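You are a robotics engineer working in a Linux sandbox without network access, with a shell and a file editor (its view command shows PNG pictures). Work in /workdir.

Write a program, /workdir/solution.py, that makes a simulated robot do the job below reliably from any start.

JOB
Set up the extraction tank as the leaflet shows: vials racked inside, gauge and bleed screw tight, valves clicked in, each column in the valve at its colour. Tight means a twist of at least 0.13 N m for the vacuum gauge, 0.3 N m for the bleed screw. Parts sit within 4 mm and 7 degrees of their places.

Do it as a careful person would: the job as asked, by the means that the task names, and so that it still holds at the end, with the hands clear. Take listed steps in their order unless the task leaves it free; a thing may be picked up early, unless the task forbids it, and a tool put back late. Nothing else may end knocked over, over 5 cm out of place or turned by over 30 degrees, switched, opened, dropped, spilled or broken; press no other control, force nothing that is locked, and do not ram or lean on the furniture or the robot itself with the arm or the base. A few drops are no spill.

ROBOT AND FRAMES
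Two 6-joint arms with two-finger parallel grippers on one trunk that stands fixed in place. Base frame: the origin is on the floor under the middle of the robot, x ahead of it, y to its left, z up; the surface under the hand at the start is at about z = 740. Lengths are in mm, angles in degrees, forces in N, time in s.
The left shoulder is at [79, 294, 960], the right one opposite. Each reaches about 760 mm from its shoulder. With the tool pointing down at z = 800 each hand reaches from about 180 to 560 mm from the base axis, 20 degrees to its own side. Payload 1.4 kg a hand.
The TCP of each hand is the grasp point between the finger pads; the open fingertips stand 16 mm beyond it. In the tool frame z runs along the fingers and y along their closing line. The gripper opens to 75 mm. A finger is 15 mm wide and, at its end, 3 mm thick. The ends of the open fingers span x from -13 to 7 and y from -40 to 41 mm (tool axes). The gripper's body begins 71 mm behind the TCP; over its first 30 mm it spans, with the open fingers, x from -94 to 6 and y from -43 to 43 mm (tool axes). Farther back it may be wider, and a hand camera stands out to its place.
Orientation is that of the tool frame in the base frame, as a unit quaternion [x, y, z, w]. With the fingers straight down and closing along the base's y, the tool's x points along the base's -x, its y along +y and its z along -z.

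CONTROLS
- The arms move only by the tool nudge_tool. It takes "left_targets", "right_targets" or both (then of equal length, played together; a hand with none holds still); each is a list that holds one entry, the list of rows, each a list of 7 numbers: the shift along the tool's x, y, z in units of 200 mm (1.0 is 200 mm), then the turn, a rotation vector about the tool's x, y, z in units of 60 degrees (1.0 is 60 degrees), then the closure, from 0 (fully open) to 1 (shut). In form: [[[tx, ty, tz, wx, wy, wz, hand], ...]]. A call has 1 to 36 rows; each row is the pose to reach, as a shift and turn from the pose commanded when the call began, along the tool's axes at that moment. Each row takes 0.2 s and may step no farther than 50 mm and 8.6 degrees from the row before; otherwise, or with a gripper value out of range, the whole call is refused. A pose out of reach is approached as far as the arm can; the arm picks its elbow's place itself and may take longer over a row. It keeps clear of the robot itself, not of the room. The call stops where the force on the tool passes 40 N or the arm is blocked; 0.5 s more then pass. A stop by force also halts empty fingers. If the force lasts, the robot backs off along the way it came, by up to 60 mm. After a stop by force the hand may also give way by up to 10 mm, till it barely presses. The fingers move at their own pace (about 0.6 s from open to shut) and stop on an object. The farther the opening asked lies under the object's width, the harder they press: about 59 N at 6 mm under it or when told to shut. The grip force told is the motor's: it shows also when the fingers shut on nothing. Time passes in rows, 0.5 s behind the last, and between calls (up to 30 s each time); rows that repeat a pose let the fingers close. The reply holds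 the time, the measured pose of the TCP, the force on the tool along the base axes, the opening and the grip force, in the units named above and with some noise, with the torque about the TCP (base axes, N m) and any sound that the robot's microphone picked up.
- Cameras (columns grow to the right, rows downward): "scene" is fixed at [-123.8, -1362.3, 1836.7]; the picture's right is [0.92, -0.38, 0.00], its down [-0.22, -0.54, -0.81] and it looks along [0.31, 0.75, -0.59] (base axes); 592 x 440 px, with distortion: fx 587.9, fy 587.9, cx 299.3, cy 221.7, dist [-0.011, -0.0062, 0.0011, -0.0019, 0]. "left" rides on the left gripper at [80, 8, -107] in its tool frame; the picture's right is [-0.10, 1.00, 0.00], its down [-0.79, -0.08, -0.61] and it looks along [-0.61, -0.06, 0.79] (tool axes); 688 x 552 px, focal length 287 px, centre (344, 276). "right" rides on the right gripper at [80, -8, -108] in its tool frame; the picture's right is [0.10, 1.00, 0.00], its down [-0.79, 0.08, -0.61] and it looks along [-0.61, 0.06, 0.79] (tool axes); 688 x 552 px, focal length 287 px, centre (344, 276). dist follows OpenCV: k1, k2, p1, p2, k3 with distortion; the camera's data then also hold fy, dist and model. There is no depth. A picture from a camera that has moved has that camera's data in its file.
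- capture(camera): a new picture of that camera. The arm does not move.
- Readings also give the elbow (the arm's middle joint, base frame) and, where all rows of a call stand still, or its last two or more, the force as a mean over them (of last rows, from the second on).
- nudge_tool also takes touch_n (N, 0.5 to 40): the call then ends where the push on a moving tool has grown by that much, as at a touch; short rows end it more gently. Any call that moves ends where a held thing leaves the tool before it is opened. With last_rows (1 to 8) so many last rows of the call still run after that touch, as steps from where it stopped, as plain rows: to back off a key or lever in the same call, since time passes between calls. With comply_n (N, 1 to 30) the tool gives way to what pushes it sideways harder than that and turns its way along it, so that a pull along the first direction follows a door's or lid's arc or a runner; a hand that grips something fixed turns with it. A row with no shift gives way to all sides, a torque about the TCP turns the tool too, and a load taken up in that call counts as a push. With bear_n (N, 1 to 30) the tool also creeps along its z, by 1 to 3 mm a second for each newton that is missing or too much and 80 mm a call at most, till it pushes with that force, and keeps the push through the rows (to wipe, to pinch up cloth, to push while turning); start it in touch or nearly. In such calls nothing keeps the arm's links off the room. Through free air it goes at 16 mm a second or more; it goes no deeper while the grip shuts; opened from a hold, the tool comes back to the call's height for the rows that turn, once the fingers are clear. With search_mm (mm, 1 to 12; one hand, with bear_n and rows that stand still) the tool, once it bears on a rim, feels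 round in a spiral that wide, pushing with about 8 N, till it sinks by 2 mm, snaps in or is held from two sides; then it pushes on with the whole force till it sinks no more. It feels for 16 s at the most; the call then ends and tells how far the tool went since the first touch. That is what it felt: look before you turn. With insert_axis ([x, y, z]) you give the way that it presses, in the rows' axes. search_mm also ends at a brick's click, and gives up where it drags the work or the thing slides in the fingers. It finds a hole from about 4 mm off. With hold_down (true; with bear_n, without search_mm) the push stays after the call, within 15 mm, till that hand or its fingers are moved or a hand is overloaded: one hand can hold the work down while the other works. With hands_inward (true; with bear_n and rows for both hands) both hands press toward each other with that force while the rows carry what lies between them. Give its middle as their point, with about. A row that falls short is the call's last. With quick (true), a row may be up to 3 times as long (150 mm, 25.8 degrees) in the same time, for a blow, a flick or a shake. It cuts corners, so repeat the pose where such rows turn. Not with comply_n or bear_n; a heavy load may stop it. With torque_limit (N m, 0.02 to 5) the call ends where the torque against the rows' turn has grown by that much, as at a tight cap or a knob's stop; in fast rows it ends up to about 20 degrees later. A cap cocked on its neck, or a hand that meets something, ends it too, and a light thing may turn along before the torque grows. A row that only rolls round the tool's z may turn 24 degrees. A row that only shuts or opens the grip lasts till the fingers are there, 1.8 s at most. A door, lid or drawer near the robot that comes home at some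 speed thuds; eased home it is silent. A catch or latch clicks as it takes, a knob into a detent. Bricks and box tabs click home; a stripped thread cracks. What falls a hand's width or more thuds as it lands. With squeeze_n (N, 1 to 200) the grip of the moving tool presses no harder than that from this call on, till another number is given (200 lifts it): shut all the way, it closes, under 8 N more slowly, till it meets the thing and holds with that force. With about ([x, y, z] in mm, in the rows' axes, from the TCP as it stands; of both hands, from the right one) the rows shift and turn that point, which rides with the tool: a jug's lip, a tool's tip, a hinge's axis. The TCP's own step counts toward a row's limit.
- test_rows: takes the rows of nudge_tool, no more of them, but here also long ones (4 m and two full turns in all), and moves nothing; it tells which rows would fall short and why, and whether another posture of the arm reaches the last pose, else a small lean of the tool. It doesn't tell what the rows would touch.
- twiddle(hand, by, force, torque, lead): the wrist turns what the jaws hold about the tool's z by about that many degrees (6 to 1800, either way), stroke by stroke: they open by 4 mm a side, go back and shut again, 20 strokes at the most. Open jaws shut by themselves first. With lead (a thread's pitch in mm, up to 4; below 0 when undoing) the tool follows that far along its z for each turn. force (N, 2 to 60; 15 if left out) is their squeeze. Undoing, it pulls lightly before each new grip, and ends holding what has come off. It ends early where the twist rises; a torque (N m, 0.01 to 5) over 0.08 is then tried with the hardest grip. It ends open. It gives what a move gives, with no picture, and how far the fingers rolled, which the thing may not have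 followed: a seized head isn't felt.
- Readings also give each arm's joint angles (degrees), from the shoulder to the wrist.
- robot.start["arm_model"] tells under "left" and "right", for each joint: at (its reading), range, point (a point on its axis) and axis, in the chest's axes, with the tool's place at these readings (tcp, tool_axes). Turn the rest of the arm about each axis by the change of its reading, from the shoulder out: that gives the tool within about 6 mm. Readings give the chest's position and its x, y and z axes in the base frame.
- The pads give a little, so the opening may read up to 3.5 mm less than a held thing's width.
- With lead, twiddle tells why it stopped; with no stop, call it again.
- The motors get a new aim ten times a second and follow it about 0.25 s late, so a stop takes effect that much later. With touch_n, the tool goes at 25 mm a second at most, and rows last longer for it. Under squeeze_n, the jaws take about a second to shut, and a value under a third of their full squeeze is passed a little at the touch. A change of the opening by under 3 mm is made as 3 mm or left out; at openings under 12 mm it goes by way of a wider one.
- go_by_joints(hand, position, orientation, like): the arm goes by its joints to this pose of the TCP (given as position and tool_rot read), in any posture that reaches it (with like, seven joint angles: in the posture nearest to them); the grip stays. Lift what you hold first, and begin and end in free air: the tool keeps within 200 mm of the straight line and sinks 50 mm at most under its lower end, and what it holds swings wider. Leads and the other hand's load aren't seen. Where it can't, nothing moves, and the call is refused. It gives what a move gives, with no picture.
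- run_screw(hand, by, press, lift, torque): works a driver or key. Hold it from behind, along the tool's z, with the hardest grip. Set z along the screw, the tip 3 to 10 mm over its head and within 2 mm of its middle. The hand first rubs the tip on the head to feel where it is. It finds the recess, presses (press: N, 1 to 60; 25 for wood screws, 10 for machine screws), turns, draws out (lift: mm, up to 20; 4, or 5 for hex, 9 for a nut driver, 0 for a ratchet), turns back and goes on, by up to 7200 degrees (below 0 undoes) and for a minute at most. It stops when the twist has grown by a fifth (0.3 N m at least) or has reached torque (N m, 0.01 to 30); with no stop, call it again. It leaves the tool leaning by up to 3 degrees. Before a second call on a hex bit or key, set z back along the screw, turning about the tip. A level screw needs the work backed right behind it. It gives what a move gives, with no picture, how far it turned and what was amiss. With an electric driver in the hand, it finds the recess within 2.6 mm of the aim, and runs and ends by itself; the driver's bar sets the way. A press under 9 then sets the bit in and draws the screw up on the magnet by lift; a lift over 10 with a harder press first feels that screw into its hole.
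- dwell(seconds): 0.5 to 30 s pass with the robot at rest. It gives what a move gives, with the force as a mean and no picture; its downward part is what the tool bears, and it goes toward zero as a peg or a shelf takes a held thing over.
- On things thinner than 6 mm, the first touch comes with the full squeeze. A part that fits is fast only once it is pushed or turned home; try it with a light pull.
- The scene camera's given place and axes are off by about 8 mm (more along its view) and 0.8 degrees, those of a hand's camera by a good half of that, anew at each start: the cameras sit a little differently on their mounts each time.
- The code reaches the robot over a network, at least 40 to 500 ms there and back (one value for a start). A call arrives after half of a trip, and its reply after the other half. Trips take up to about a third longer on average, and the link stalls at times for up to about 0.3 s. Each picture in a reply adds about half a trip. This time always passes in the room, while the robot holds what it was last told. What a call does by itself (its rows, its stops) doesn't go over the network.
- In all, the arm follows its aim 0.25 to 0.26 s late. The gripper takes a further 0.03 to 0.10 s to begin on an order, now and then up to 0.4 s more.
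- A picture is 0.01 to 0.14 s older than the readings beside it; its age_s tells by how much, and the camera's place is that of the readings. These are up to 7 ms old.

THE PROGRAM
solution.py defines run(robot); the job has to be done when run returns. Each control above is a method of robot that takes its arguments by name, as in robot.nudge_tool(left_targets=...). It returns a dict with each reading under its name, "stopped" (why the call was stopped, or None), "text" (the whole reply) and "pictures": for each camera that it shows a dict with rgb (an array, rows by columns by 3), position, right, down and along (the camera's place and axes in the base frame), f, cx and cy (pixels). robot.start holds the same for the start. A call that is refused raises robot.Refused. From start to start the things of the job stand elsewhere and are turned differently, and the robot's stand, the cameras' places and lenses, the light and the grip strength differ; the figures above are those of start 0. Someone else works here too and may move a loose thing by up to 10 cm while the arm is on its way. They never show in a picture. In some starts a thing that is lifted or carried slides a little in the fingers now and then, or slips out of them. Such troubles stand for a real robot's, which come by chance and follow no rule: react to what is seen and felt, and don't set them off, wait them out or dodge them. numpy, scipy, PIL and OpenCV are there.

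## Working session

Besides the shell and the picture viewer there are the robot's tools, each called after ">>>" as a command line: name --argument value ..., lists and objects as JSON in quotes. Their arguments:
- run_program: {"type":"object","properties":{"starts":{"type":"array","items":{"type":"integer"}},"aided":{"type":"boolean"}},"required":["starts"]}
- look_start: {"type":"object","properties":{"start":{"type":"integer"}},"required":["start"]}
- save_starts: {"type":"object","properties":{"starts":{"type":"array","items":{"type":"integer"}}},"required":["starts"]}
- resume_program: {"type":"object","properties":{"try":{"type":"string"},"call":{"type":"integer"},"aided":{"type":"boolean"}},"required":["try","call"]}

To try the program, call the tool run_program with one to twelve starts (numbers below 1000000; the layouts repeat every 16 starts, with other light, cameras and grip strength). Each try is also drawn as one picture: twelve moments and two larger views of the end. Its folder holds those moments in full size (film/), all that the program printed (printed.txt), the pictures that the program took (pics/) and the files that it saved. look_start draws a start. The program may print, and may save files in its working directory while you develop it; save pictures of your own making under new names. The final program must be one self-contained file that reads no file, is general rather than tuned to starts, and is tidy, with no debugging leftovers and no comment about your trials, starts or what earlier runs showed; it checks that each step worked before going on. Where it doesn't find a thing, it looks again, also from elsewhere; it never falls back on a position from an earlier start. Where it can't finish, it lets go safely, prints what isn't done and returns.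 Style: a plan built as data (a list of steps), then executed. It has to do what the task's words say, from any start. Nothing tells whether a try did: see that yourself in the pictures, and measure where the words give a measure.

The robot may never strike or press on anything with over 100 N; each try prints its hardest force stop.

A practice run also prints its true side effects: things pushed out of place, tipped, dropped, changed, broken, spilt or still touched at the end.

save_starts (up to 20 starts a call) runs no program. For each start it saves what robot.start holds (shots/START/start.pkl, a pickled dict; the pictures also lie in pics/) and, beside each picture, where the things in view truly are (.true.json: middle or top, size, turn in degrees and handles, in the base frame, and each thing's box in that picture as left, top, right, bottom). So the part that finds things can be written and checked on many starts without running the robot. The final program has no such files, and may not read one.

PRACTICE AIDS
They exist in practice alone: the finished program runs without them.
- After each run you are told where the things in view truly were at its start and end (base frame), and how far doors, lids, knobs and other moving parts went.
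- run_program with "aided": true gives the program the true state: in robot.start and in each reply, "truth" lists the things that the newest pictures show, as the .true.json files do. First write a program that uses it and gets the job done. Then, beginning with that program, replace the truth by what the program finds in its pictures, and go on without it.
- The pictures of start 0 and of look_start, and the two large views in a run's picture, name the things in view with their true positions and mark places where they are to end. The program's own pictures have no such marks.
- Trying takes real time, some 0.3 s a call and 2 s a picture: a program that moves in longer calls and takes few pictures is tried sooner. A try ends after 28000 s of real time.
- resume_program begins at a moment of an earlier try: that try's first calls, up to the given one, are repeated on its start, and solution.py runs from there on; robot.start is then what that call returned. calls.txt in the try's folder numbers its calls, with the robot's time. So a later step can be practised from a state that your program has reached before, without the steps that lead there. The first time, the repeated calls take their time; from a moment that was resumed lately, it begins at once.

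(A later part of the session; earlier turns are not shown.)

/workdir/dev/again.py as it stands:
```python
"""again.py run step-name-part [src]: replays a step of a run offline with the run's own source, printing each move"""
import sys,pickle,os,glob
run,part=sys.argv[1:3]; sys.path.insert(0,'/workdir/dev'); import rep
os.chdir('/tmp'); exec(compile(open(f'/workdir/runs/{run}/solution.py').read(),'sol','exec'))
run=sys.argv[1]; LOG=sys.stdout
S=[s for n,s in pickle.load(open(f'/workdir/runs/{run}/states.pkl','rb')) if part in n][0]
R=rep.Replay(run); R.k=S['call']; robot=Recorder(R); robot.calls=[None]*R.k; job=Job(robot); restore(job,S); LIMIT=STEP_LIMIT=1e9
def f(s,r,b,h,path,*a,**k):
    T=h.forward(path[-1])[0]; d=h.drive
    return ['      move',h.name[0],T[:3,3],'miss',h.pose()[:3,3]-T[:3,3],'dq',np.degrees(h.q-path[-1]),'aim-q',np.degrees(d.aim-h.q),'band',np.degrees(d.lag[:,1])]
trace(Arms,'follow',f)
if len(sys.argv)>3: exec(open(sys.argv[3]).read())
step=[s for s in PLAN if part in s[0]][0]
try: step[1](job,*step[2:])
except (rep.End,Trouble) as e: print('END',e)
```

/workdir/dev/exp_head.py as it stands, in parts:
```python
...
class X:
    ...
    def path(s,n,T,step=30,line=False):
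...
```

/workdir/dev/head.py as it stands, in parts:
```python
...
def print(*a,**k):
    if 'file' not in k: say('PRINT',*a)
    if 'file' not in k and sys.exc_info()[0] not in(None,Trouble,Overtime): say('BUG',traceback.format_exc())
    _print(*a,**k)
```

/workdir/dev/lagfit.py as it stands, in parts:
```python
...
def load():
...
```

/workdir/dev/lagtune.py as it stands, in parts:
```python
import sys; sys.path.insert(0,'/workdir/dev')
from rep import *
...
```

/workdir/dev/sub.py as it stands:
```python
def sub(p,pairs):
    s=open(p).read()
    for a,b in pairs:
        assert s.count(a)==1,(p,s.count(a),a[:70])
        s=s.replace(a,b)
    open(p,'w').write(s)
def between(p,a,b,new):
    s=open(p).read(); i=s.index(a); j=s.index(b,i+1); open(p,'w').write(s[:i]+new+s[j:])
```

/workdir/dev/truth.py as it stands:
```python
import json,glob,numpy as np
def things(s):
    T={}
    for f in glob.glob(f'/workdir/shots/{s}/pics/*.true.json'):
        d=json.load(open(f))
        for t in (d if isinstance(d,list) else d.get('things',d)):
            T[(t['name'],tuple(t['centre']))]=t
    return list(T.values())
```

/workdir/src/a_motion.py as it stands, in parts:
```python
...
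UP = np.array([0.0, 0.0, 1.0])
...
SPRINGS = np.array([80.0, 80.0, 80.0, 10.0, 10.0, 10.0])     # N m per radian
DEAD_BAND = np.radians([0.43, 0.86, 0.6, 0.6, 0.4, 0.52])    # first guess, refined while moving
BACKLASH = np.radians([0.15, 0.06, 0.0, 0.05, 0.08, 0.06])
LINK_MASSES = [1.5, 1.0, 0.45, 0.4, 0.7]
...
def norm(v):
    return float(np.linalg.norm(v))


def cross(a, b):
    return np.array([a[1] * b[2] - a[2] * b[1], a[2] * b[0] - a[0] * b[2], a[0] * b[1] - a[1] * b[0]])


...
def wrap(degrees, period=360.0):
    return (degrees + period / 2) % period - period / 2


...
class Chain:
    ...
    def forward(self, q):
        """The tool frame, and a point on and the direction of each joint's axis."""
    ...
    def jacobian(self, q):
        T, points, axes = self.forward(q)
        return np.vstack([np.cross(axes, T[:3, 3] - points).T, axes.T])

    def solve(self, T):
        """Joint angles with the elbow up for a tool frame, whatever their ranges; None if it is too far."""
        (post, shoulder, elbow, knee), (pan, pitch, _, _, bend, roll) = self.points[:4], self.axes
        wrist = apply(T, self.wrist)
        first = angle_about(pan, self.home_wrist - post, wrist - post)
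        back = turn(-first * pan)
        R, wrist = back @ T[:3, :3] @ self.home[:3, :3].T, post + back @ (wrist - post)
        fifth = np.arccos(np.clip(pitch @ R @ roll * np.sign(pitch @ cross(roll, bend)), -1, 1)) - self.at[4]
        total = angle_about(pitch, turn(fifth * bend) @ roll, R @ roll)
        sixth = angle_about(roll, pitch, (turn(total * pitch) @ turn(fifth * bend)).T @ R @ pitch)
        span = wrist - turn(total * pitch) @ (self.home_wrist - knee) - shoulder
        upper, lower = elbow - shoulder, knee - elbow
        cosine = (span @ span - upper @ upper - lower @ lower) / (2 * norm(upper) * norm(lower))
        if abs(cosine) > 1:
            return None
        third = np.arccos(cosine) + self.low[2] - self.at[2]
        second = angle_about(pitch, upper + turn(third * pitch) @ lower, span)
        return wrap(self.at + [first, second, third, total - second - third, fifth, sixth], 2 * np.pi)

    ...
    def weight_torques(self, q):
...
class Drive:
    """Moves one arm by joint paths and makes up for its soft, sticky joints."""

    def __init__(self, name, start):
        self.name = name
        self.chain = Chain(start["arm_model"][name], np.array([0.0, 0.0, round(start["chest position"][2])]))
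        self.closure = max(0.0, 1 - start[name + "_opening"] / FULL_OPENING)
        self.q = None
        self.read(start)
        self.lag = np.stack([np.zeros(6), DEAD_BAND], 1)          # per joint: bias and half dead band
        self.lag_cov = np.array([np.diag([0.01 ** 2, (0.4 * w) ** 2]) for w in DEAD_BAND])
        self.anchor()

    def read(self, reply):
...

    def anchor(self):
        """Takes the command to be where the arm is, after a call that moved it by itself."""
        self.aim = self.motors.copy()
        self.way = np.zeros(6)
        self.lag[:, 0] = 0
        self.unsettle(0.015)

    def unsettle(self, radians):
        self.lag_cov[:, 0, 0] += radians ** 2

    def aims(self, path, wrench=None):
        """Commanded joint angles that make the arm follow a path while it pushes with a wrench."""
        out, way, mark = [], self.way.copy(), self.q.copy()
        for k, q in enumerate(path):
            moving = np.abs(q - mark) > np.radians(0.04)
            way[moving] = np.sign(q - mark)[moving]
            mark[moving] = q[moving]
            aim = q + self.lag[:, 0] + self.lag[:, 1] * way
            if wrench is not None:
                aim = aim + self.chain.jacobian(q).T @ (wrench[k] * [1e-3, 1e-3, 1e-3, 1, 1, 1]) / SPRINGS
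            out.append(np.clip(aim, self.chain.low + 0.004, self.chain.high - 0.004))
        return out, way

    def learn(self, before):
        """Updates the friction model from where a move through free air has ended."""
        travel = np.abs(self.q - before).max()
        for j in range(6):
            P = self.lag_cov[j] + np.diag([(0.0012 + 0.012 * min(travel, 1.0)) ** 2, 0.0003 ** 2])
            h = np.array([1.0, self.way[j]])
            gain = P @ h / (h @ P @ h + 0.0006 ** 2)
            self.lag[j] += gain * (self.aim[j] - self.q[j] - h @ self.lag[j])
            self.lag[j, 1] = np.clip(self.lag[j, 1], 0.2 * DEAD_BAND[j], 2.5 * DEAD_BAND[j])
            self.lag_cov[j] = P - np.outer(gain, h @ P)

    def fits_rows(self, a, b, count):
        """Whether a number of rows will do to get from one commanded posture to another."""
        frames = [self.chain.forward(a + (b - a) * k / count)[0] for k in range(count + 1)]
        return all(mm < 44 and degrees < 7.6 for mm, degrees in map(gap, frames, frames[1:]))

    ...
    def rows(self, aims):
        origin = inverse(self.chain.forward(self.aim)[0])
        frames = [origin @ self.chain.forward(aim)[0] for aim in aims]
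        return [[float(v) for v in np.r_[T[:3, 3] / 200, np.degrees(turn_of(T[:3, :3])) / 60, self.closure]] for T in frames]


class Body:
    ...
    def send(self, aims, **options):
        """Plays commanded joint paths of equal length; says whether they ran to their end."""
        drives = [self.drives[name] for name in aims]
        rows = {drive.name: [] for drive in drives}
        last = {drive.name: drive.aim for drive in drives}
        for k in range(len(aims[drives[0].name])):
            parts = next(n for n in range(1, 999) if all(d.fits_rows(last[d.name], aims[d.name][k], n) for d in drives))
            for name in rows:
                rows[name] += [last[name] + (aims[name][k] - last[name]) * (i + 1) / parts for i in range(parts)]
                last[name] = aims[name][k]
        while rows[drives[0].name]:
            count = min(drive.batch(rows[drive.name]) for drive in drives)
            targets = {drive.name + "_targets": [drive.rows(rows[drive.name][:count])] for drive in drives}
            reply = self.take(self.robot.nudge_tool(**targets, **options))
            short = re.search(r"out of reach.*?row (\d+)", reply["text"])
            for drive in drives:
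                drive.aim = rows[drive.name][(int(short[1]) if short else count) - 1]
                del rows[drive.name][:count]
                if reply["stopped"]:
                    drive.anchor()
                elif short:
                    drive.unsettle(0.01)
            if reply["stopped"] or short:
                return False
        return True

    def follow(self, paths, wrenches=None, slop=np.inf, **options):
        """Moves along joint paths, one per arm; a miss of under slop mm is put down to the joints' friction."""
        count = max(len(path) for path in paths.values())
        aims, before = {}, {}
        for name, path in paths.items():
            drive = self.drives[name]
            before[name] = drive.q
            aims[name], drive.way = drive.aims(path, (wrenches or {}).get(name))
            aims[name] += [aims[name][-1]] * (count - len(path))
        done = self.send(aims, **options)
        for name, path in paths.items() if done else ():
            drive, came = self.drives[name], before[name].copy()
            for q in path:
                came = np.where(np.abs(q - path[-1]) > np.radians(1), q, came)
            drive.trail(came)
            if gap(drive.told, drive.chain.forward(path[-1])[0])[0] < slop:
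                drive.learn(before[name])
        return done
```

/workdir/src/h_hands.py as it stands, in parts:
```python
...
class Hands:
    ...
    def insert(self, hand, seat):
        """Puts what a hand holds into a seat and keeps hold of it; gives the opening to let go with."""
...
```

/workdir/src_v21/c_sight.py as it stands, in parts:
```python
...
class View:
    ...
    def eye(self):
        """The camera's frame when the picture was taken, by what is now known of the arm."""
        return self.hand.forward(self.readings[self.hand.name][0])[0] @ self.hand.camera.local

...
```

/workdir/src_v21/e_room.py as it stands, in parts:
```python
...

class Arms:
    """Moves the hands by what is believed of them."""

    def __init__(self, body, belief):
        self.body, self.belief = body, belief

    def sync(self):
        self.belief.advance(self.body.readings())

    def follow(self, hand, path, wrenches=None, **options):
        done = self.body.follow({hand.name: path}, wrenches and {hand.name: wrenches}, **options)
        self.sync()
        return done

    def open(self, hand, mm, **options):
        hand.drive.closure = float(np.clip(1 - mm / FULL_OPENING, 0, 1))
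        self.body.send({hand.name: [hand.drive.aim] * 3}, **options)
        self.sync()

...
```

```bash
cd /workdir; cat dev/sub.py; cat > /tmp/e1.py <<'EOF'
import sys; sys.path.insert(0,'/workdir/dev')
from sub import sub
sub('/workdir/src/a_motion.py',[
('''DEAD_BAND = np.radians([0.43, 0.86, 0.6, 0.6, 0.4, 0.52])    # first guess, refined while moving
''','''DEAD_BAND = np.radians([0.34, 0.88, 0.45, 0.57, 0.45, 0.32])      # first guess, refined while moving
DROOP = np.radians([0, 0, -0.16, 0, 0, 0])
STICKING = np.radians([0.12, 0.28, 0.32, 0.3, 0.18, 0.18])        # how far off its expected place a joint comes to rest
JOLT = np.radians([0.7, 1, 1, 2, 2, 2])                           # how far a stop may leave the command off the reading
'''),
('''    def solve(self, T):
        """Joint angles with the elbow up''','''    def screws(self, q):
        """The twist at the base's origin that goes with a turn of each joint."""
        _, points, axes = self.forward(q)
        return np.vstack([np.cross(points, axes).T, axes.T])

    def solve(self, T):
        """Joint angles with the elbow up'''),
('''    """Moves one arm by joint paths and makes up for its soft, sticky joints."""
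''','''    """Moves one arm by joint paths and makes up for its soft, sticky joints.

    Rows count from the last command, which isn't told. A Kalman filter keeps track of it, and of the joints' dead bands."""
'''),
('''        self.lag = np.stack([np.zeros(6), DEAD_BAND], 1)          # per joint: bias and half dead band
        self.lag_cov = np.array([np.diag([0.01 ** 2, (0.4 * w) ** 2]) for w in DEAD_BAND])
        self.anchor()
''','''        self.band = DEAD_BAND.copy()
        self.cov = np.diag(np.r_[np.zeros(6), 0.15 * DEAD_BAND] ** 2)
        self.load = 0.0                           # the weight in the fingers, in newtons
        self.surprises = 0                        # how many moves in a row have ended far from where they should
        self.anchor(0.25)
'''),
('''    def anchor(self):
        """Takes the command to be where the arm is, after a call that moved it by itself."""
        self.aim = self.motors.copy()
        self.way = np.zeros(6)
        self.lag[:, 0] = 0
        self.unsettle(0.015)

    def unsettle(self, radians):
        self.lag_cov[:, 0, 0] += radians ** 2
''','''    def anchor(self, jolts):
        """Takes the command to be where the arm is, as it is after a stop."""
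        self.aim, self.way = self.motors.copy(), np.zeros(6)
        self.cov[:6] = self.cov[:, :6] = 0
        self.unsettle(jolts)

    def unsettle(self, jolts):
        twists = self.chain.screws(self.q) * jolts * JOLT
        self.cov[:6, :6] += twists @ twists.T

    def drag(self, q, way):
        """How many dead bands each joint trails by; the shoulder's friction grows with its burden."""
        return way * [1, 0.35 + abs(self.chain.weight_torques(q)[1]) / 14, 1, 1, 1, 1]

    def lag(self, q, way, wrench=np.zeros(6)):
        """How far each joint stays behind its command."""
        wrench = (wrench + np.r_[self.load * UP, 0, 0, 0]) * [1e-3, 1e-3, 1e-3, 1, 1, 1]
        return self.drag(q, way) * self.band + DROOP + self.chain.jacobian(q).T @ wrench / SPRINGS
'''),
('''            aim = q + self.lag[:, 0] + self.lag[:, 1] * way
            if wrench is not None:
                aim = aim + self.chain.jacobian(q).T @ (wrench[k] * [1e-3, 1e-3, 1e-3, 1, 1, 1]) / SPRINGS
''','''            aim = q + (self.lag(q, way) if wrench is None else self.lag(q, way, wrench[k]))
'''),
('''    def learn(self, before):
        """Updates the friction model from where a move through free air has ended."""
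        travel = np.abs(self.q - before).max()
        for j in range(6):
            P = self.lag_cov[j] + np.diag([(0.0012 + 0.012 * min(travel, 1.0)) ** 2, 0.0003 ** 2])
            h = np.array([1.0, self.way[j]])
            gain = P @ h / (h @ P @ h + 0.0006 ** 2)
            self.lag[j] += gain * (self.aim[j] - self.q[j] - h @ self.lag[j])
            self.lag[j, 1] = np.clip(self.lag[j, 1], 0.2 * DEAD_BAND[j], 2.5 * DEAD_BAND[j])
            self.lag_cov[j] = P - np.outer(gain, h @ P)
''','''    def learn(self):
        """Learns from where a move through free air has ended; a wide miss counts only if it comes again and again."""
        self.unsettle(0.012 + 0.15 * max(0, self.surprises - 1))
        self.cov[6:, 6:] += 1.3e-4 ** 2 * np.eye(6)
        turns = np.linalg.pinv(self.chain.screws(self.q))
        H, miss = np.c_[-turns, np.diag(self.drag(self.q, self.way))], self.aim - self.q - self.lag(self.q, self.way)
        S = H @ self.cov @ H.T + np.diag(STICKING ** 2)
        surprise = miss @ np.linalg.solve(S, miss) / 8
        self.surprises = (self.surprises + 1) * (surprise > 3)
        gain = np.linalg.solve(S * max(1, surprise), H @ self.cov).T
        self.aim = self.aim + turns @ gain[:6] @ miss
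        self.band = np.clip(self.band + gain[6:] @ miss, 0.2 * DEAD_BAND, 2.5 * DEAD_BAND)
        self.cov = self.cov - gain @ H @ self.cov
        self.cov = (self.cov + self.cov.T) / 2
'''),
('''                del rows[drive.name][:count]
                if reply["stopped"]:
                    drive.anchor()
                elif short:
                    drive.unsettle(0.01)
            if reply["stopped"] or short:
''','''                del rows[drive.name][:count]
                drive.unsettle(0.7 * bool(short))
            for drive in self.drives.values() if reply["stopped"] else ():
                drive.anchor(1 if drive in drives else 0.12)
            if reply["stopped"] or short:
'''),
('''                drive.learn(before[name])''','''                drive.learn()'''),
])
sub('/workdir/src/e_room.py',[
('''        done = self.body.follow({hand.name: path}''','''        hand.drive.load = WEIGHTS.get(hand.held and hand.held.kind, 0.0)
        done = self.body.follow({hand.name: path}'''),
('''class Arms:
''','''WEIGHTS = {"rack": 1.4, "lid": 2.8, "gauge": 0.55, "screw": 0.8}      # newtons; the other parts weigh next to nothing


class Arms:
'''),
])
EOF
python /tmp/e1.py; cat dev/rep.py | head -30
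cat > dev/lageval.py <<'EOF'
import sys; sys.path.insert(0,'/workdir/dev')
from rep import *
D=pickle.load(open('/tmp/lag.pkl','rb'))
def runf():
    E=[];O=[];tag=[]
    for run,n,ch,m0,seq in D:
        start,_=pickle.load(open(f'/workdir/runs/{run}/calls.pkl','rb')); d=Drive(n,start); since=0; why='start'
        for s in seq:
            if s['kind'] in('stop','else'):
                d.motors=d.q=s['motors']; d.anchor(1 if s['kind']=='stop' else .12)
                if s['kind']=='stop': since=0; why=s['why']
                continue
            a=ch.solve(ch.forward(d.aim)[0]@s['inc']); bad=a is None
            d.aim=s['aim'] if bad else s['q']+wrap(a-s['q'],2*np.pi); d.q=s['q']; d.way=s['way']; d.load=WEIGHTS.get(s['held'],0)
            if s['kind']=='short': d.unsettle(.7); since=0; why='short'; continue
            if s['kind']!='free' or bad or np.abs(d.aim-d.q).max()>.5: continue
            e=s['J']@(d.aim-d.q-d.lag(d.q,d.way)); since+=1; d.learn()
            E.append(e); O.append(s['old']); tag.append((s['sure'],round(s['travel'],2),since,run,n,s['k'],d.surprises,why))
    E=np.linalg.norm(np.array(E)[:,:3],axis=1); O=np.linalg.norm(O,axis=1); long=np.array([t[1]>.25 for t in tag]); sure=np.array([t[0] for t in tag]); since=np.array([t[2] for t in tag])
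    for nm,m in(('long',long&(since>1)),('short',~long&sure&(since>1)),('fine',~sure&(since>1)),('first',since==1),('second',since==2)):
        print(nm,m.sum(),'new',np.percentile(E[m],[50,90,99,100]).round(1),'old',np.percentile(O[m],[50,90,99,100]).round(1))
    print('surprises',np.bincount([t[6] for t in tag]))
    for i,t in enumerate(tag):
        if t[6]>1 or E[i]>9: print(round(E[i],1),round(O[i],1),t[:7],t[7][:40])
runf()
EOF
export OPENBLAS_NUM_THREADS=1; cd dev; python lageval.py
```

```text
def sub(p,pairs):
    s=open(p).read()
    for a,b in pairs:
        assert s.count(a)==1,(p,s.count(a),a[:70])
        s=s.replace(a,b)
    open(p,'w').write(s)
def between(p,a,b,new):
    s=open(p).read(); i=s.index(a); j=s.index(b,i+1); open(p,'w').write(s[:i]+new+s[j:])
from lib import *
import time
from truth import things as truth_things
class End(Exception): pass
def load_calls(run):
    start,calls=pickle.load(open(f'/workdir/runs/{run}/calls.pkl','rb'))
    files=sorted((f for f in glob.glob(f'/workdir/runs/{run}/pics/*.png') if not os.path.basename(f).startswith('000_')),key=lambda f:int(os.path.basename(f).split('_')[0]))
    for c in calls:
        if c[0]=='capture' and not isinstance(c[2],str):
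            for p in c[2]['pictures'].values():
                if isinstance(p['rgb'],int): p['rgb']=files[p['rgb']]
    return start,calls
class Replay:
    Refused=KeyError
    def __init__(s,run):
        s.start,s.calls=load_calls(run); s.k=0; s.npic=0
    def __getattr__(s,name):
        def call(**k):
            if s.k>=len(s.calls): raise End()
            n,k0,r=s.calls[s.k][:3]; s.k+=1
            if n!=name: raise End('diverged at %d: %s for %s'%(s.k,name,n))
            s.npic+=name=='capture'
            return full(r)
        return call
def full(r):
    if r.get('pictures'): r=dict(r); r['pictures']={n:{**p,'rgb':np.ascontiguousarray(cv2.imread(p['rgb'])[...,::-1]) if isinstance(p['rgb'],str) else cv2.imdecode(p['rgb'],-1)} for n,p in r['pictures'].items()}
    return r
def setup(robot):
    body=Body(robot); B=Belief(body,robot.start['pictures']); arms=Arms(body,B); return body,B,arms,Eyes(body,B,arms)
def shots_of(run):
long 1374 new [ 1.7  3.9  6.4 18.2] old [ 3.4  8.8 18.5 37.5]
short 1161 new [ 1.7  3.8  8.7 70.9] old [ 2.8  7.6 12.5 33.5]
fine 947 new [ 1.4  3.1  8.3 15.4] old [1.5 3.7 5.1 6.2]
first 67 new [ 2.1  6.3 13.3 13.9] old [ 2.3  6.2 18.9 26.9]
second 51 new [2.4 5.2 8.2 8.7] old [ 3.4  7.7 13.3 18.1]
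surprises [3339   40   11    4    1    1]
18.2 12.6 (True, np.float64(1.89), 105, '021_start106', 'left', 918, np.int64(1)) start
51.3 33.5 (True, np.float64(0.01), 106, '021_start106', 'left', 920, np.int64(2)) start
28.0 11.9 (True, np.float64(0.01), 107, '021_start106', 'left', 921, np.int64(3)) start
70.9 28.4 (True, np.float64(0.02), 108, '021_start106', 'left', 922, np.int64(4)) start
38.0 7.9 (True, np.float64(0.02), 109, '021_start106', 'left', 923, np.int64(5)) start
12.9 4.7 (True, np.float64(0.02), 1, '021_start106', 'left', 925, np.int64(0)) stopped in row 4 (left hand): the force 
11.7 2.1 (False, np.float64(0.1), 4, '021_start106', 'left', 928, np.int64(0)) stopped in row 4 (left hand): the force 
9.6 2.1 (False, np.float64(0.01), 51, '021_start106', 'left', 1095, np.int64(0)) stopped in row 4 (left hand): the force 
4.6 4.1 (False, np.float64(0.0), 39, '021_start106', 'right', 104, np.int64(2)) start
4.9 3.2 (False, np.float64(0.02), 11, '021_start127', 'left', 545, np.int64(2)) stopped in row 4 (left hand): the torque
9.8 8.6 (True, np.float64(0.07), 38, '021_start127', 'left', 661, np.int64(0)) stopped in row 4 (left hand): the torque
7.1 1.4 (True, np.float64(0.06), 42, '021_start127', 'left', 665, np.int64(2)) stopped in row 4 (left hand): the torque
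15.4 14.4 (True, np.float64(0.07), 49, '021_start127', 'left', 694, np.int64(1)) stopped in row 4 (left hand): the torque
3.1 4.2 (True, np.float64(0.07), 63, '021_start127', 'left', 784, np.int64(2)) stopped in row 4 (left hand): the torque
15.4 3.2 (False, np.float64(0.1), 64, '021_start127', 'left', 793, np.int64(3)) stopped in row 4 (left hand): the torque
12.5 0.7 (False, np.float64(0.03), 65, '021_start127', 'left', 806, np.int64(0)) stopped in row 4 (left hand): the torque
11.4 7.0 (True, np.float64(0.07), 66, '021_start127', 'left', 810, np.int64(0)) stopped in row 4 (left hand): the torque
29.6 21.2 (True, np.float64(0.22), 70, '021_start127', 'left', 826, np.int64(1)) stopped in row 4 (left hand): the torque
3.5 37.5 (True, np.float64(1.78), 71, '021_start127', 'left', 829, np.int64(2)) stopped in row 4 (left hand): the torque
10.8 3.8 (False, np.float64(0.0), 88, '021_start127', 'left', 882, np.int64(0)) stopped in row 4 (left hand): the torque
12.4 2.1 (False, np.float64(0.01), 89, '021_start127', 'left', 883, np.int64(0)) stopped in row 4 (left hand): the torque
13.2 11.7 (True, np.float64(1.03), 22, '021_start49', 'left', 78, np.int64(0)) start
9.2 7.2 (True, np.float64(0.04), 57, '021_start59', 'left', 740, np.int64(0)) stopped in row 4 (left hand): the torque
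11.6 13.7 (True, np.float64(0.15), 1, '021_start76', 'right', 670, np.int64(0)) stopped in row 3 (right hand): the force
9.9 5.3 (True, np.float64(0.06), 30, '021_start76', 'right', 801, np.int64(0)) stopped in row 3 (right hand): the force
5.5 4.1 (True, np.float64(0.09), 27, '021_start77', 'right', 736, np.int64(2)) stopped in row 4 (right hand): the arm w
9.8 3.9 (False, np.float64(0.04), 37, '021_start86', 'left', 602, np.int64(1)) start
1.8 4.9 (True, np.float64(0.05), 38, '021_start86', 'left', 607, np.int64(2)) start
4.2 3.9 (False, np.float64(0.02), 39, '021_start86', 'left', 611, np.int64(3)) start
9.7 11.2 (True, np.float64(1.01), 98, '021_start86', 'left', 839, np.int64(0)) start
13.9 14.7 (True, np.float64(0.13), 1, '021_start86', 'right', 649, np.int64(0)) stopped in row 3 (right hand): the force
17.1 18.8 (True, np.float64(0.1), 15, '023_start80', 'left', 78, np.int64(1)) start
9.2 11.2 (True, np.float64(0.07), 1, '023_start80', 'left', 751, np.int64(0)) stopped in row 5 (left hand): the arm wa
7.6 7.7 (True, np.float64(0.11), 2, '023_start80', 'left', 1014, np.int64(2)) short
8.3 2.6 (True, np.float64(0.06), 3, '023_start80', 'left', 1015, np.int64(3)) short
8.2 7.7 (True, np.float64(0.06), 59, '023_start80', 'right', 790, np.int64(2)) stopped in row 9 (right hand): the torqu
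3.7 0.6 (True, np.float64(0.23), 17, '023_start89', 'left', 517, np.int64(2)) stopped in row 3 (left hand): the torque
10.0 9.9 (True, np.float64(1.45), 12, '023_start89', 'left', 648, np.int64(1)) stopped in row 5 (left hand): the arm wa
```

```bash
cd /workdir/dev; export OPENBLAS_NUM_THREADS=1; cat > lagrep.py <<'EOF'
import sys; sys.path.insert(0,'/workdir/dev')
from rep import *
D=pickle.load(open('/tmp/lag.pkl','rb'))
ST={run:pickle.load(open(f'/workdir/runs/{run}/calls.pkl','rb'))[0] for run,*_ in D}
for run,n,ch,m0,seq in D:
    for s in seq:
        if 'q' in s: s['turns']=np.linalg.pinv(ch.screws(s['q'])); s['T']=ch.forward(s['q']-s['dq'])[0][:3,3]; s['scr']=ch.screws(s['q'])
def runf(share=0.,forget=1.5,floor=.1,gate=8,verbose=False,noise=1):
    E=[];O=[];tag=[]
    for run,n,ch,m0,seq in D:
        d=Drive(n,ST[run]); since=0; b=np.zeros(6); P=np.zeros((18,18)); P[:12,:12]=d.cov; P[12:,12:]=np.diag(share*STICKING**2); hist=[]
        def uns(q,j):
            t=ch.screws(q)*j*JOLT; P[:6,:6]+=t@t.T
        for s in seq:
            if s['kind'] in('stop','else'):
                d.aim=s['motors']; P[:6]=0;P[:,:6]=0; uns(s['motors'],1 if s['kind']=='stop' else .12)
                if s['kind']=='stop': since=0
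                continue
            a=ch.solve(ch.forward(d.aim)[0]@s['inc']); bad=a is None
            d.aim=s['aim'] if bad else s['q']+wrap(a-s['q'],2*np.pi); d.q=s['q']; d.way=s['way']; d.load=WEIGHTS.get(s['held'],0)
            if s['kind']=='short': uns(d.q,.7); since=0; continue
            if s['kind']!='free' or bad or np.abs(d.aim-d.q).max()>.5: continue
            keep=np.exp(-forget*(min(s['travel'],1)+floor)); b*=keep; P[12:]*=keep; P[:,12:]*=keep; P[12:,12:]+=np.diag(share*STICKING**2*(1-keep**2))
            miss=d.aim-d.q-d.lag(d.q,d.way)-b; since+=1
            uns(d.q,.012); P[6:12,6:12]+=1.3e-4**2*np.eye(6)
            H=np.c_[-s['turns'],np.diag(d.drag(d.q,d.way)),np.eye(6)]; S=H@P@H.T+np.diag(STICKING**2*noise*max(1-share,.1))
            K=np.linalg.solve(S*max(1,miss@np.linalg.solve(S,miss)/gate),H@P).T; x=K@miss; d.aim=d.aim+s['turns']@x[:6]; d.band=np.clip(d.band+x[6:12],.2*DEAD_BAND,2.5*DEAD_BAND); b+=x[12:]; P-=K@H@P; P[:]=(P+P.T)/2
            rep=any(norm(s['T']-h)<3 for h in hist[-2:]) and s['travel']<.25; hist.append(s['T'])
            E.append(s['J'][:3]@miss); O.append(s['old']); tag.append((s['travel']>.25,since>1,rep,s['sure']))
    E=np.array(E);O=np.array(O); t=np.array(tag); o=[]
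    for nm,m in(('long',t[:,0]&t[:,1]),('short',~t[:,0]&t[:,1]&~t[:,2]),('rep',t[:,2]&t[:,1]&t[:,3]),('repfine',t[:,2]&t[:,1]&~t[:,3])):
        f=lambda X:np.percentile(np.linalg.norm(X[m][:,:2],axis=1),[50,75,90,99]).round(1)
        o.append('%s %s'%(nm,f(E))+(' old %s n %d'%(f(O),m.sum()) if verbose else ''))
    print(share,forget,floor,gate,noise,*o,sep=' | ',flush=True)
if __name__=='__main__':
    runf(0,verbose=True)
    for a in((.5,1.5,.1),(.8,1.5,.05),(.8,4,.02),(.8,4,.02,20),(.5,4,.02,20),(1.5,4,.02,20)): runf(*a)
EOF
python lagrep.py
```

```text
0 | 1.5 | 0.1 | 8 | 1 | long [1.3 2.1 3.1 5. ] old [ 2.2  3.9  6.4 14.3] n 1377 | short [1.1 1.6 2.1 4.9] old [1.4 2.4 3.6 6.2] n 1450 | rep [1.5 2.1 3.  6.1] old [1.6 2.6 3.9 5.5] n 159 | repfine [1.1 1.6 2.2 6. ] old [0.9 1.4 1.8 3.5] n 343
0.5 | 1.5 | 0.1 | 8 | 1 | long [1.4 2.1 3.1 5. ] | short [1.  1.6 2.2 4.4] | rep [1.5 2.1 3.  5.9] | repfine [0.9 1.4 1.9 5.2]
0.8 | 1.5 | 0.05 | 8 | 1 | long [1.4 2.2 3.1 5. ] | short [1.1 1.6 2.4 4.8] | rep [1.5 2.3 3.1 5.9] | repfine [0.9 1.4 2.  5.2]
0.8 | 4 | 0.02 | 8 | 1 | long [1.4 2.1 3.1 5.1] | short [1.  1.6 2.3 4.6] | rep [1.5 2.3 3.  5.8] | repfine [0.9 1.4 1.9 5.2]
0.8 | 4 | 0.02 | 20 | 1 | long [1.4 2.1 3.1 5.2] | short [1.  1.6 2.3 4.6] | rep [1.5 2.3 3.1 5.8] | repfine [0.9 1.4 1.9 4.4]
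0.5 | 4 | 0.02 | 20 | 1 | long [1.4 2.1 3.1 5.2] | short [1.  1.6 2.2 4.4] | rep [1.5 2.2 3.2 5.9] | repfine [0.9 1.4 1.9 4.4]
1.5 | 4 | 0.02 | 20 | 1 | long [1.4 2.2 3.2 5.1] | short [1.1 1.7 2.4 4.8] | rep [1.5 2.3 3.4 5.7] | repfine [0.9 1.4 1.9 4.3]
```

```bash
cd /workdir; cat > /tmp/e2.py <<'EOF'
import sys; sys.path.insert(0,'/workdir/dev')
from sub import sub,between
p='/workdir/src/a_motion.py'
sub(p,[
('''STICKING = np.radians([0.12, 0.28, 0.32, 0.3, 0.18, 0.18])        # how far off its expected place a joint comes to rest
''','''STICKING = np.radians([0.09, 0.2, 0.22, 0.21, 0.13, 0.13])        # how far off its expected place a joint comes to rest
'''),
('''    Rows count from the last command, which isn't told. A Kalman filter keeps track of it, and of the joints' dead bands."""''',
'''    Rows count from the last command, which isn't told. A Kalman filter keeps track of that command,
    of the joints' dead bands, and of the quirks that the joints have shown at the spot where they last came to rest."""'''),
('''        self.band = DEAD_BAND.copy()
        self.cov = np.diag(np.r_[np.zeros(6), 0.15 * DEAD_BAND] ** 2)
''','''        self.band, self.quirks, self.spot = DEAD_BAND, np.zeros(6), self.q
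        self.cov = np.diag(np.r_[np.zeros(6), 0.15 * DEAD_BAND, STICKING] ** 2)
'''),
('''    def lag(self, q, way, wrench=np.zeros(6)):
        """How far each joint stays behind its command."""
        wrench = (wrench + np.r_[self.load * UP, 0, 0, 0]) * [1e-3, 1e-3, 1e-3, 1, 1, 1]
        return self.drag(q, way) * self.band + DROOP + self.chain.jacobian(q).T @ wrench / SPRINGS
''','''    def nearness(self, q):
        return np.exp(-4 * np.abs(q - self.spot).max() - 0.08)

    def lag(self, q, way, wrench=0.0):
        """How far each joint stays behind its command."""
        wrench = (wrench + np.r_[self.load * UP, 0, 0, 0]) * [1e-3, 1e-3, 1e-3, 1, 1, 1]
        return self.drag(q, way) * self.band + self.nearness(q) * self.quirks + DROOP + self.chain.jacobian(q).T @ wrench / SPRINGS
'''),
('''            aim = q + (self.lag(q, way) if wrench is None else self.lag(q, way, wrench[k]))
''','''            aim = q + self.lag(q, way, 0.0 if wrench is None else wrench[k])
'''),
('''        aims, before = {}, {}
''','''        aims, before = {}, {}
'''),
])
between(p,'    def learn(self):','    def fits_rows','''    def learn(self):
        """Learns from where a move through free air has ended; a wide miss counts only if it comes again and again."""
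        miss, near = self.aim - self.q - self.lag(self.q, self.way), self.nearness(self.q)
        self.unsettle(0.012 + 0.15 * max(0, self.surprises - 1))
        kept = np.repeat([1, 1, near], 6)
        cov = self.cov * np.outer(kept, kept) + np.diag(np.r_[np.repeat([0, 1.3e-4 ** 2], 6), (1 - near ** 2) * STICKING ** 2])
        turns = np.linalg.pinv(self.chain.screws(self.q))
        H = np.c_[-turns, np.diag(self.drag(self.q, self.way)), np.eye(6)]
        S = H @ cov @ H.T + np.diag(STICKING ** 2)
        surprise = miss @ np.linalg.solve(S, miss) / 12
        gain = np.linalg.solve(S * max(1, surprise), H @ cov).T
        twist, band, quirks = np.split(gain @ miss, 3)
        self.aim = self.aim + turns @ twist
        self.band = np.clip(self.band + band, 0.2 * DEAD_BAND, 2.5 * DEAD_BAND)
        self.quirks, self.spot = near * self.quirks + quirks, self.q
        cov -= gain @ H @ cov
        self.cov, self.surprises = (cov + cov.T) / 2, (self.surprises + 1) * (surprise > 2.5)

''')
EOF
python /tmp/e2.py; export OPENBLAS_NUM_THREADS=1; cd dev; python lageval.py | cut -c1-110; sed -i "s/np.degrees(d.lag\[:,1\])/np.degrees(d.band)/" again.py
```

```text
long 1374 new [ 1.7  4.   6.4 17.9] old [ 3.4  8.8 18.5 37.5]
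short 1161 new [ 1.6  4.   8.7 69.3] old [ 2.8  7.6 12.5 33.5]
fine 947 new [ 1.3  2.8  7.2 16.1] old [1.5 3.7 5.1 6.2]
first 67 new [ 2.2  7.  13.7 14.2] old [ 2.3  6.2 18.9 26.9]
second 51 new [2.4 4.7 7.9 8.5] old [ 3.4  7.7 13.3 18.1]
surprises [3353   29    9    3    1    1]
17.9 12.6 (True, np.float64(1.89), 105, '021_start106', 'left', 918, np.int64(1)) start
50.4 33.5 (True, np.float64(0.01), 106, '021_start106', 'left', 920, np.int64(2)) start
27.0 11.9 (True, np.float64(0.01), 107, '021_start106', 'left', 921, np.int64(3)) start
69.3 28.4 (True, np.float64(0.02), 108, '021_start106', 'left', 922, np.int64(4)) start
36.0 7.9 (True, np.float64(0.02), 109, '021_start106', 'left', 923, np.int64(5)) start
14.2 4.7 (True, np.float64(0.02), 1, '021_start106', 'left', 925, np.int64(0)) stopped in row 4 (left hand): t
12.2 2.1 (False, np.float64(0.1), 4, '021_start106', 'left', 928, np.int64(0)) stopped in row 4 (left hand): t
5.1 4.1 (False, np.float64(0.0), 39, '021_start106', 'right', 104, np.int64(2)) start
3.7 3.2 (False, np.float64(0.02), 11, '021_start127', 'left', 545, np.int64(2)) stopped in row 4 (left hand): 
9.4 8.6 (True, np.float64(0.07), 38, '021_start127', 'left', 661, np.int64(0)) stopped in row 4 (left hand): t
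7.8 1.4 (True, np.float64(0.06), 42, '021_start127', 'left', 665, np.int64(2)) stopped in row 4 (left hand): t
15.0 14.4 (True, np.float64(0.07), 49, '021_start127', 'left', 694, np.int64(1)) stopped in row 4 (left hand):
3.9 4.2 (True, np.float64(0.07), 63, '021_start127', 'left', 784, np.int64(2)) stopped in row 4 (left hand): t
16.1 3.2 (False, np.float64(0.1), 64, '021_start127', 'left', 793, np.int64(3)) stopped in row 4 (left hand): 
12.2 0.7 (False, np.float64(0.03), 65, '021_start127', 'left', 806, np.int64(0)) stopped in row 4 (left hand):
14.0 7.0 (True, np.float64(0.07), 66, '021_start127', 'left', 810, np.int64(0)) stopped in row 4 (left hand): 
29.8 21.2 (True, np.float64(0.22), 70, '021_start127', 'left', 826, np.int64(1)) stopped in row 4 (left hand):
9.3 3.8 (False, np.float64(0.0), 88, '021_start127', 'left', 882, np.int64(0)) stopped in row 4 (left hand): t
13.4 11.7 (True, np.float64(1.03), 22, '021_start49', 'left', 78, np.int64(0)) start
9.1 7.2 (True, np.float64(0.04), 57, '021_start59', 'left', 740, np.int64(0)) stopped in row 4 (left hand): th
11.4 13.7 (True, np.float64(0.15), 1, '021_start76', 'right', 670, np.int64(0)) stopped in row 3 (right hand):
9.8 5.3 (True, np.float64(0.06), 30, '021_start76', 'right', 801, np.int64(0)) stopped in row 3 (right hand): 
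5.0 4.1 (True, np.float64(0.09), 27, '021_start77', 'right', 736, np.int64(2)) stopped in row 4 (right hand): 
1.3 4.9 (True, np.float64(0.05), 38, '021_start86', 'left', 607, np.int64(2)) start
9.4 11.2 (True, np.float64(1.01), 98, '021_start86', 'left', 839, np.int64(0)) start
13.5 14.7 (True, np.float64(0.13), 1, '021_start86', 'right', 649, np.int64(0)) stopped in row 3 (right hand):
17.9 18.8 (True, np.float64(0.1), 15, '023_start80', 'left', 78, np.int64(1)) start
9.6 11.2 (True, np.float64(0.07), 1, '023_start80', 'left', 751, np.int64(0)) stopped in row 5 (left hand): th
7.2 7.7 (True, np.float64(0.11), 2, '023_start80', 'left', 1014, np.int64(2)) short
7.9 2.6 (True, np.float64(0.06), 3, '023_start80', 'left', 1015, np.int64(3)) short
3.3 4.2 (True, np.float64(0.13), 79, '023_start80', 'right', 852, np.int64(2)) stopped in row 9 (right hand): 
10.1 9.9 (True, np.float64(1.45), 12, '023_start89', 'left', 648, np.int64(0)) stopped in row 5 (left hand): t
```

```bash
cd /workdir; cat src/b_shapes.py | sed -n 1,190p
```

```text
# ---------------------------------------------------------------- shapes

# Colours of upward faces, as multiples of the bench's colour.
TONES = {
    "black": (0.39, 0.4, 0.42), "hole": (0.18, 0.18, 0.18), "white": (1.45, 1.45, 1.47), "grey": (1.22, 1.25, 1.28),
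    "floor": (1.06, 1.14, 1.13), "slate": (0.72, 0.78, 0.88), "teal": (0.53, 0.8, 0.95), "brown": (0.64, 0.42, 0.33),
    "pit": (0.33, 0.5, 0.6), "brass": (1.2, 0.93, 0.3), "red": (1.21, 0.47, 0.45), "yellow": (1.41, 1.18, 0.39), "green": (0.44, 0.96, 0.57),
    "blue": (0.43, 0.7, 1.33), "purple": (0.81, 0.53, 1.1), "glass": None,
}
COLOURS = ["red", "yellow", "green", "blue", "purple"]
PITCH = 34.0                                      # between ports, and between the rack's holes
SLOTS = [PITCH * (k - 2) for k in range(5)]
STORES = [48.0 * (k - 2) for k in range(5)]       # holes of the strips that the small parts come in
STUD = 111.6
FACES = [(0, 1, 2), (4, 5, 6), (0, 1, 4), (2, 3, 6), (0, 2, 4), (1, 3, 5)]
SEAMS = [(a, a | bit) for a in range(8) for bit in (1, 2, 4) if not a & bit]


def brick(x, y, z, tone):
    """A box; a single number stands for a half width."""
    x, y = [(-v, v) if np.isscalar(v) else v for v in (x, y)]
    return np.array([[a, b, c] for a in x for b in y for c in z], float), tone


def rod(radius, z, tone, x=0.0):
    return np.array([x, 0.0, radius, *z]), tone


def walls(x, y, thickness, z, tone):
    return [brick(x, sorted((s * y, s * (y - thickness))), z, tone) for s in (-1, 1)] + \
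           [brick(sorted((s * x, s * (x - thickness))), y - thickness, z, tone) for s in (-1, 1)]


def spaced(a, b, step):
    count = max(1, int(round(norm(b - a) / step)))
    return a + (b - a) * ((np.arange(count) + 0.5) / count)[:, None]


class Shape:
    """A rigid thing made of six-sided bricks and of rods along its z."""

    def __init__(self, *solids, shaded_to=-np.inf):
        self.shaded_to = shaded_to                # edges under this height are lost in the thing's own shadow
        bricks = [(data, tone) for data, tone in solids if data.ndim == 2]
        rods = [(data, tone) for data, tone in solids if data.ndim == 1]
        self.corners = np.array([data for data, _ in bricks]).reshape(-1, 8, 3)
        self.rods = np.array([data for data, _ in rods]).reshape(-1, 5)
        self.opaque = np.array([TONES[tone] is not None for _, tone in bricks], bool)
        self.tones = np.array([TONES[tone] for _, tone in bricks + rods if TONES[tone]])
        a, b, c = (self.corners[:, list(k)] for k in zip(*FACES))
        normals = unit(np.cross(b - a, c - a))
        normals *= np.sign(((a - self.corners.mean(1, keepdims=True)) * normals).sum(2, keepdims=True))
        self.normals, self.offsets = normals, (normals * a).sum(2)
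        ends = [self.rods[:, [0, 1, k]] + self.rods[:, [2]] * [x, y, 0]
                for k in (3, 4) for x, y in ((1, 0), (-1, 0), (0, 1), (0, -1))]
        self.extremes = np.vstack([self.corners.reshape(-1, 3)] + ends)
        self.centre = (self.extremes.min(0) + self.extremes.max(0)) / 2
        self.half = self.extremes.max(0) - self.centre
        self.radius = np.linalg.norm(self.extremes - self.centre, axis=1).max()

    def cast(self, eye, rays):
        """For each unit ray from the eye: how far it goes, and the tone and the normal of what it hits."""
        reach, normals = [], []
        if self.opaque.any():
            faces = self.normals[self.opaque]
            slope = (rays @ faces.reshape(-1, 3).T).reshape(len(rays), -1, 6)
            t = (self.offsets[self.opaque] - faces @ eye) / np.where(np.abs(slope) < 1e-9, 1e-9, slope)
            entering = np.where(slope < 0, t, -np.inf)
            near = entering.max(2)
            reach.append(np.where((near > 0) & (near < np.where(slope >= 0, t, np.inf).min(2)), near, np.inf))
            normals.append(faces[np.arange(len(faces)), entering.argmax(2)])
        if len(self.rods):
            start, flat = eye[:2] - self.rods[:, :2], rays[:, :2]
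            a, b = (flat ** 2).sum(1, keepdims=True) + 1e-12, flat @ start.T
            square = b ** 2 - a * ((start ** 2).sum(1) - self.rods[:, 2] ** 2)
            root = np.sqrt(np.maximum(square, 0))
            caps = (self.rods[:, 3:] - eye[2]) / np.where(np.abs(rays[:, 2]) < 1e-9, 1e-9, rays[:, 2])[:, None, None]
            side = (-b - root) / a
            near, far = np.maximum(side, caps.min(2)), np.minimum((-b + root) / a, caps.max(2))
            reach.append(np.where((square > 0) & (near > 0) & (near < far), near, np.inf))
            radial = np.dstack([(start + side[..., None] * flat[:, None]) / self.rods[:, 2:3], np.zeros_like(side)])
            normals.append(np.where((side < near)[..., None], -np.sign(rays[:, 2])[:, None, None] * UP, radial))
        reach = np.hstack(reach)
        rows, first = np.arange(len(rays)), reach.argmin(1)
        return reach[rows, first], self.tones[first], np.concatenate(normals, 1)[rows, first]

    def edges(self, eye, step):
        """Points and directions of the edges and outlines that may show from the eye."""
        points, directions = [], []
        for corners, normals, offsets in zip(*(a[self.opaque] for a in (self.corners, self.normals, self.offsets))):
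            facing = np.abs(corners @ normals.T - offsets)[:, normals @ eye > offsets] < 1e-3
            flat = abs(corners[1, 2] - corners[0, 2]) < 0.2
            for a, b in SEAMS:
                if (facing[a] & facing[b]).any() and (a & b & 1 or not flat):
                    points.append(spaced(corners[a], corners[b], step))
                    directions.append(np.tile(unit(corners[b] - corners[a]), (len(points[-1]), 1)))
        for x, y, radius, low, high in self.rods:
            angles = np.linspace(0, 2 * np.pi, max(8, int(2 * np.pi * radius / step)), endpoint=False)
            ring = np.c_[np.cos(angles), np.sin(angles), 0 * angles]
            for z in ([high] if high - low < 0.2 else [low, high]):
                points.append([x, y, z] + radius * ring)
                directions.append(np.cross(UP, ring))
            away = eye[:2] - [x, y]
            if high - low > 1 and norm(away) > radius:
                for sign in (-1, 1):
                    angle = np.arctan2(away[1], away[0]) + sign * np.arccos(radius / norm(away))
                    foot = np.array([x + radius * np.cos(angle), y + radius * np.sin(angle), low])
                    points.append(spaced(foot, foot + (high - low) * UP, step))
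                    directions.append(np.tile(UP, (len(points[-1]), 1)))
        points, directions = np.vstack(points), np.vstack(directions)
        return points[points[:, 2] > self.shaded_to], directions[points[:, 2] > self.shaded_to]

    @cached_property
    def cloud(self):
        """Points on the surface, a few millimetres apart."""
        points = []
        for corners in self.corners:
            for a, b, c in FACES:
                u, v = corners[b] - corners[a], corners[c] - corners[a]
                s, t = (w.reshape(-1, 1) for w in np.meshgrid(*(np.linspace(0, 1, int(norm(w) / 8) + 2) for w in (u, v))))
                points.append(corners[a] + s * u + t * v + s * t * (corners[b | c] - corners[b] - v))
        for x, y, radius, low, high in self.rods:
            s, t = np.meshgrid(np.linspace(0, 2 * np.pi, int(0.8 * radius) + 6, endpoint=False),
                               np.linspace(low, high, int((high - low) / 8) + 2))
            points.append(np.c_[x + radius * np.cos(s.ravel()), y + radius * np.sin(s.ravel()), t.ravel()])
        points = np.vstack(points)
        return points[np.unique(np.round(points / 1.5), axis=0, return_index=True)[1]]

    def distance(self, points):
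        """How far each point is from the shape at least; below zero inside."""
        x, y, z = points = np.ascontiguousarray(points.T)
        across, along, radius, low, high = self.rods.T[..., None]
        bricks = (self.normals @ points - self.offsets[..., None]).max(1, initial=-np.inf)
        rods = np.maximum(np.sqrt((x - across) ** 2 + (y - along) ** 2) - radius, np.maximum(low - z, z - high))
        return np.vstack([bricks, rods]).min(0)


def decal(z):
    return z, z + 0.1


SHAPES = {
    "tank": Shape(brick(142, 50, (0, 7), "black"), brick(130.2, 39, (7, 12.7), "floor"),
                  *walls(130, 39, 7, (12.7, 92), "glass"), *walls(130.4, 39.2, 7.5, (92, 92.7), "black")),
    "rack": Shape(brick(121, 30, (0, 2.8), "teal"), brick(99.8, 14, (2.8, 9.2), "teal"), brick(99.8, 14, (32, 51.7), "teal"),
                  *[brick(sorted((92.4 * s, 99.8 * s)), 14, (9.2, 32), "teal") for s in (-1, 1)],
                  *[brick(sorted((92.4 * s, 99.8 * s)), 9.6, (51.7, 69.3), "teal") for s in (-1, 1)],
                  *[rod(8.3, decal(51.7), "pit", x) for x in SLOTS]),
    "lid": Shape(brick(122, 31, (0, 6), "black"), brick(130, 39, (6, 11.9), "grey"), brick(126, 15.1, (11.9, 25.6), "grey"),
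                 *[brick((x - 12, x + 12), y, decal(11.9), colour)
                   for x, colour in zip(SLOTS, COLOURS) for y in ((-35, -19), (19, 35))],
                 *[rod(3.3, decal(25.6), "hole", x) for x in SLOTS],
                 *[rod(4.8, (25.6, 37), "grey", x) for x in (-STUD, STUD)], shaded_to=10),
    "strip": Shape(brick(117.8, 16, (0, 14), "slate"), *[rod(3.8, decal(14), "hole", x) for x in STORES]),
    "tray": Shape(brick(117.8, 19, (0, 24.3), "slate")),
    "vial": Shape(rod(7.4, (0, 66), "brown"), rod(6.3, decal(66), "hole")),
    "gauge": Shape(rod(9.3, (0, 14.5), "brass"), rod(20, (14.5, 33), "black"), rod(18.2, decal(33), "white")),
    "screw": Shape(rod(9.1, (0, 13.3), "brass"), rod(13, (13.3, 26), "brass")),
    "valve": Shape(rod(3.1, (0, 10), "white"), rod(5.6, (10, 18), "black"), rod(7.2, (18, 32), "black"),
                   rod(3.8, decal(32), "hole")),
    **{colour: Shape(rod(3, (0, 10), "white"), rod(7.4, (10, 23), "white"), rod(7.4, (23, 54.5), colour),
                     rod(7.4, (54.5, 67.7), "white"), rod(9.6, (67.7, 70), "white")) for colour in COLOURS},
}

TRUNK = Shape(brick((-65, 158), 428, (780, 855), "black"), brick((-70, 10), 40, (855, 1500), "black"),
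              *[brick((0, 120), (y - 55, y + 55), (855, 1030), "black") for y in (-300, 300)])

# Cuts through a finger along the tool's z: z, front x, back x, thickness.
FINGER = np.array([[16, 4, -3, 2], [13, 6.5, -6.3, 2.5], [6, 6.5, -12.5, 3.7], [-2, 6.5, -19.1, 5.2],
                   [-12, 6.5, -25.3, 6.8], [-27, 6.5, -34.8, 12.9], [-42, 6.5, -45, 19.3], [-71, 6.5, -94, 24]])


@lru_cache(maxsize=None)
def gripper(opening, side, seen=False):
    """The hand in its tool frame; side is 1 for the left hand and -1 for the right.

    The fingers' backs are seen to be hollow, but take up room as if they were straight."""
    cuts = FINGER.copy()
    if not seen:
        cuts[1:, 2] = np.interp(-FINGER[1:, 0], -FINGER[[1, -1], 0], FINGER[[1, -1], 2])
    fingers = [(np.array([[cut[1 + a], sign * (opening / 2 + b * cut[3]), cut[0]]
                          for a in (0, 1) for b in (0, 1) for cut in pair]), "black")
               for sign in (-1, 1) for pair in zip(cuts, cuts[1:])]
    camera = apply(frame([80, 8 * side, -107.5], turn([0, np.radians(-37.7), 0])), brick((-42, 8), 15, (-27, 3), "glass")[0])
    return Shape(*fingers, brick((-94, 7), max(43, opening / 2 + 22), (-101, -71), "black"),
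                 brick((-80, 2), opening / 2 + 1, (-71, -62), "black"),
                 rod(33, (-215, -101), "black", -44), (camera, "glass"), brick((-15, 70), 12, (-143, -120), "glass"))
```

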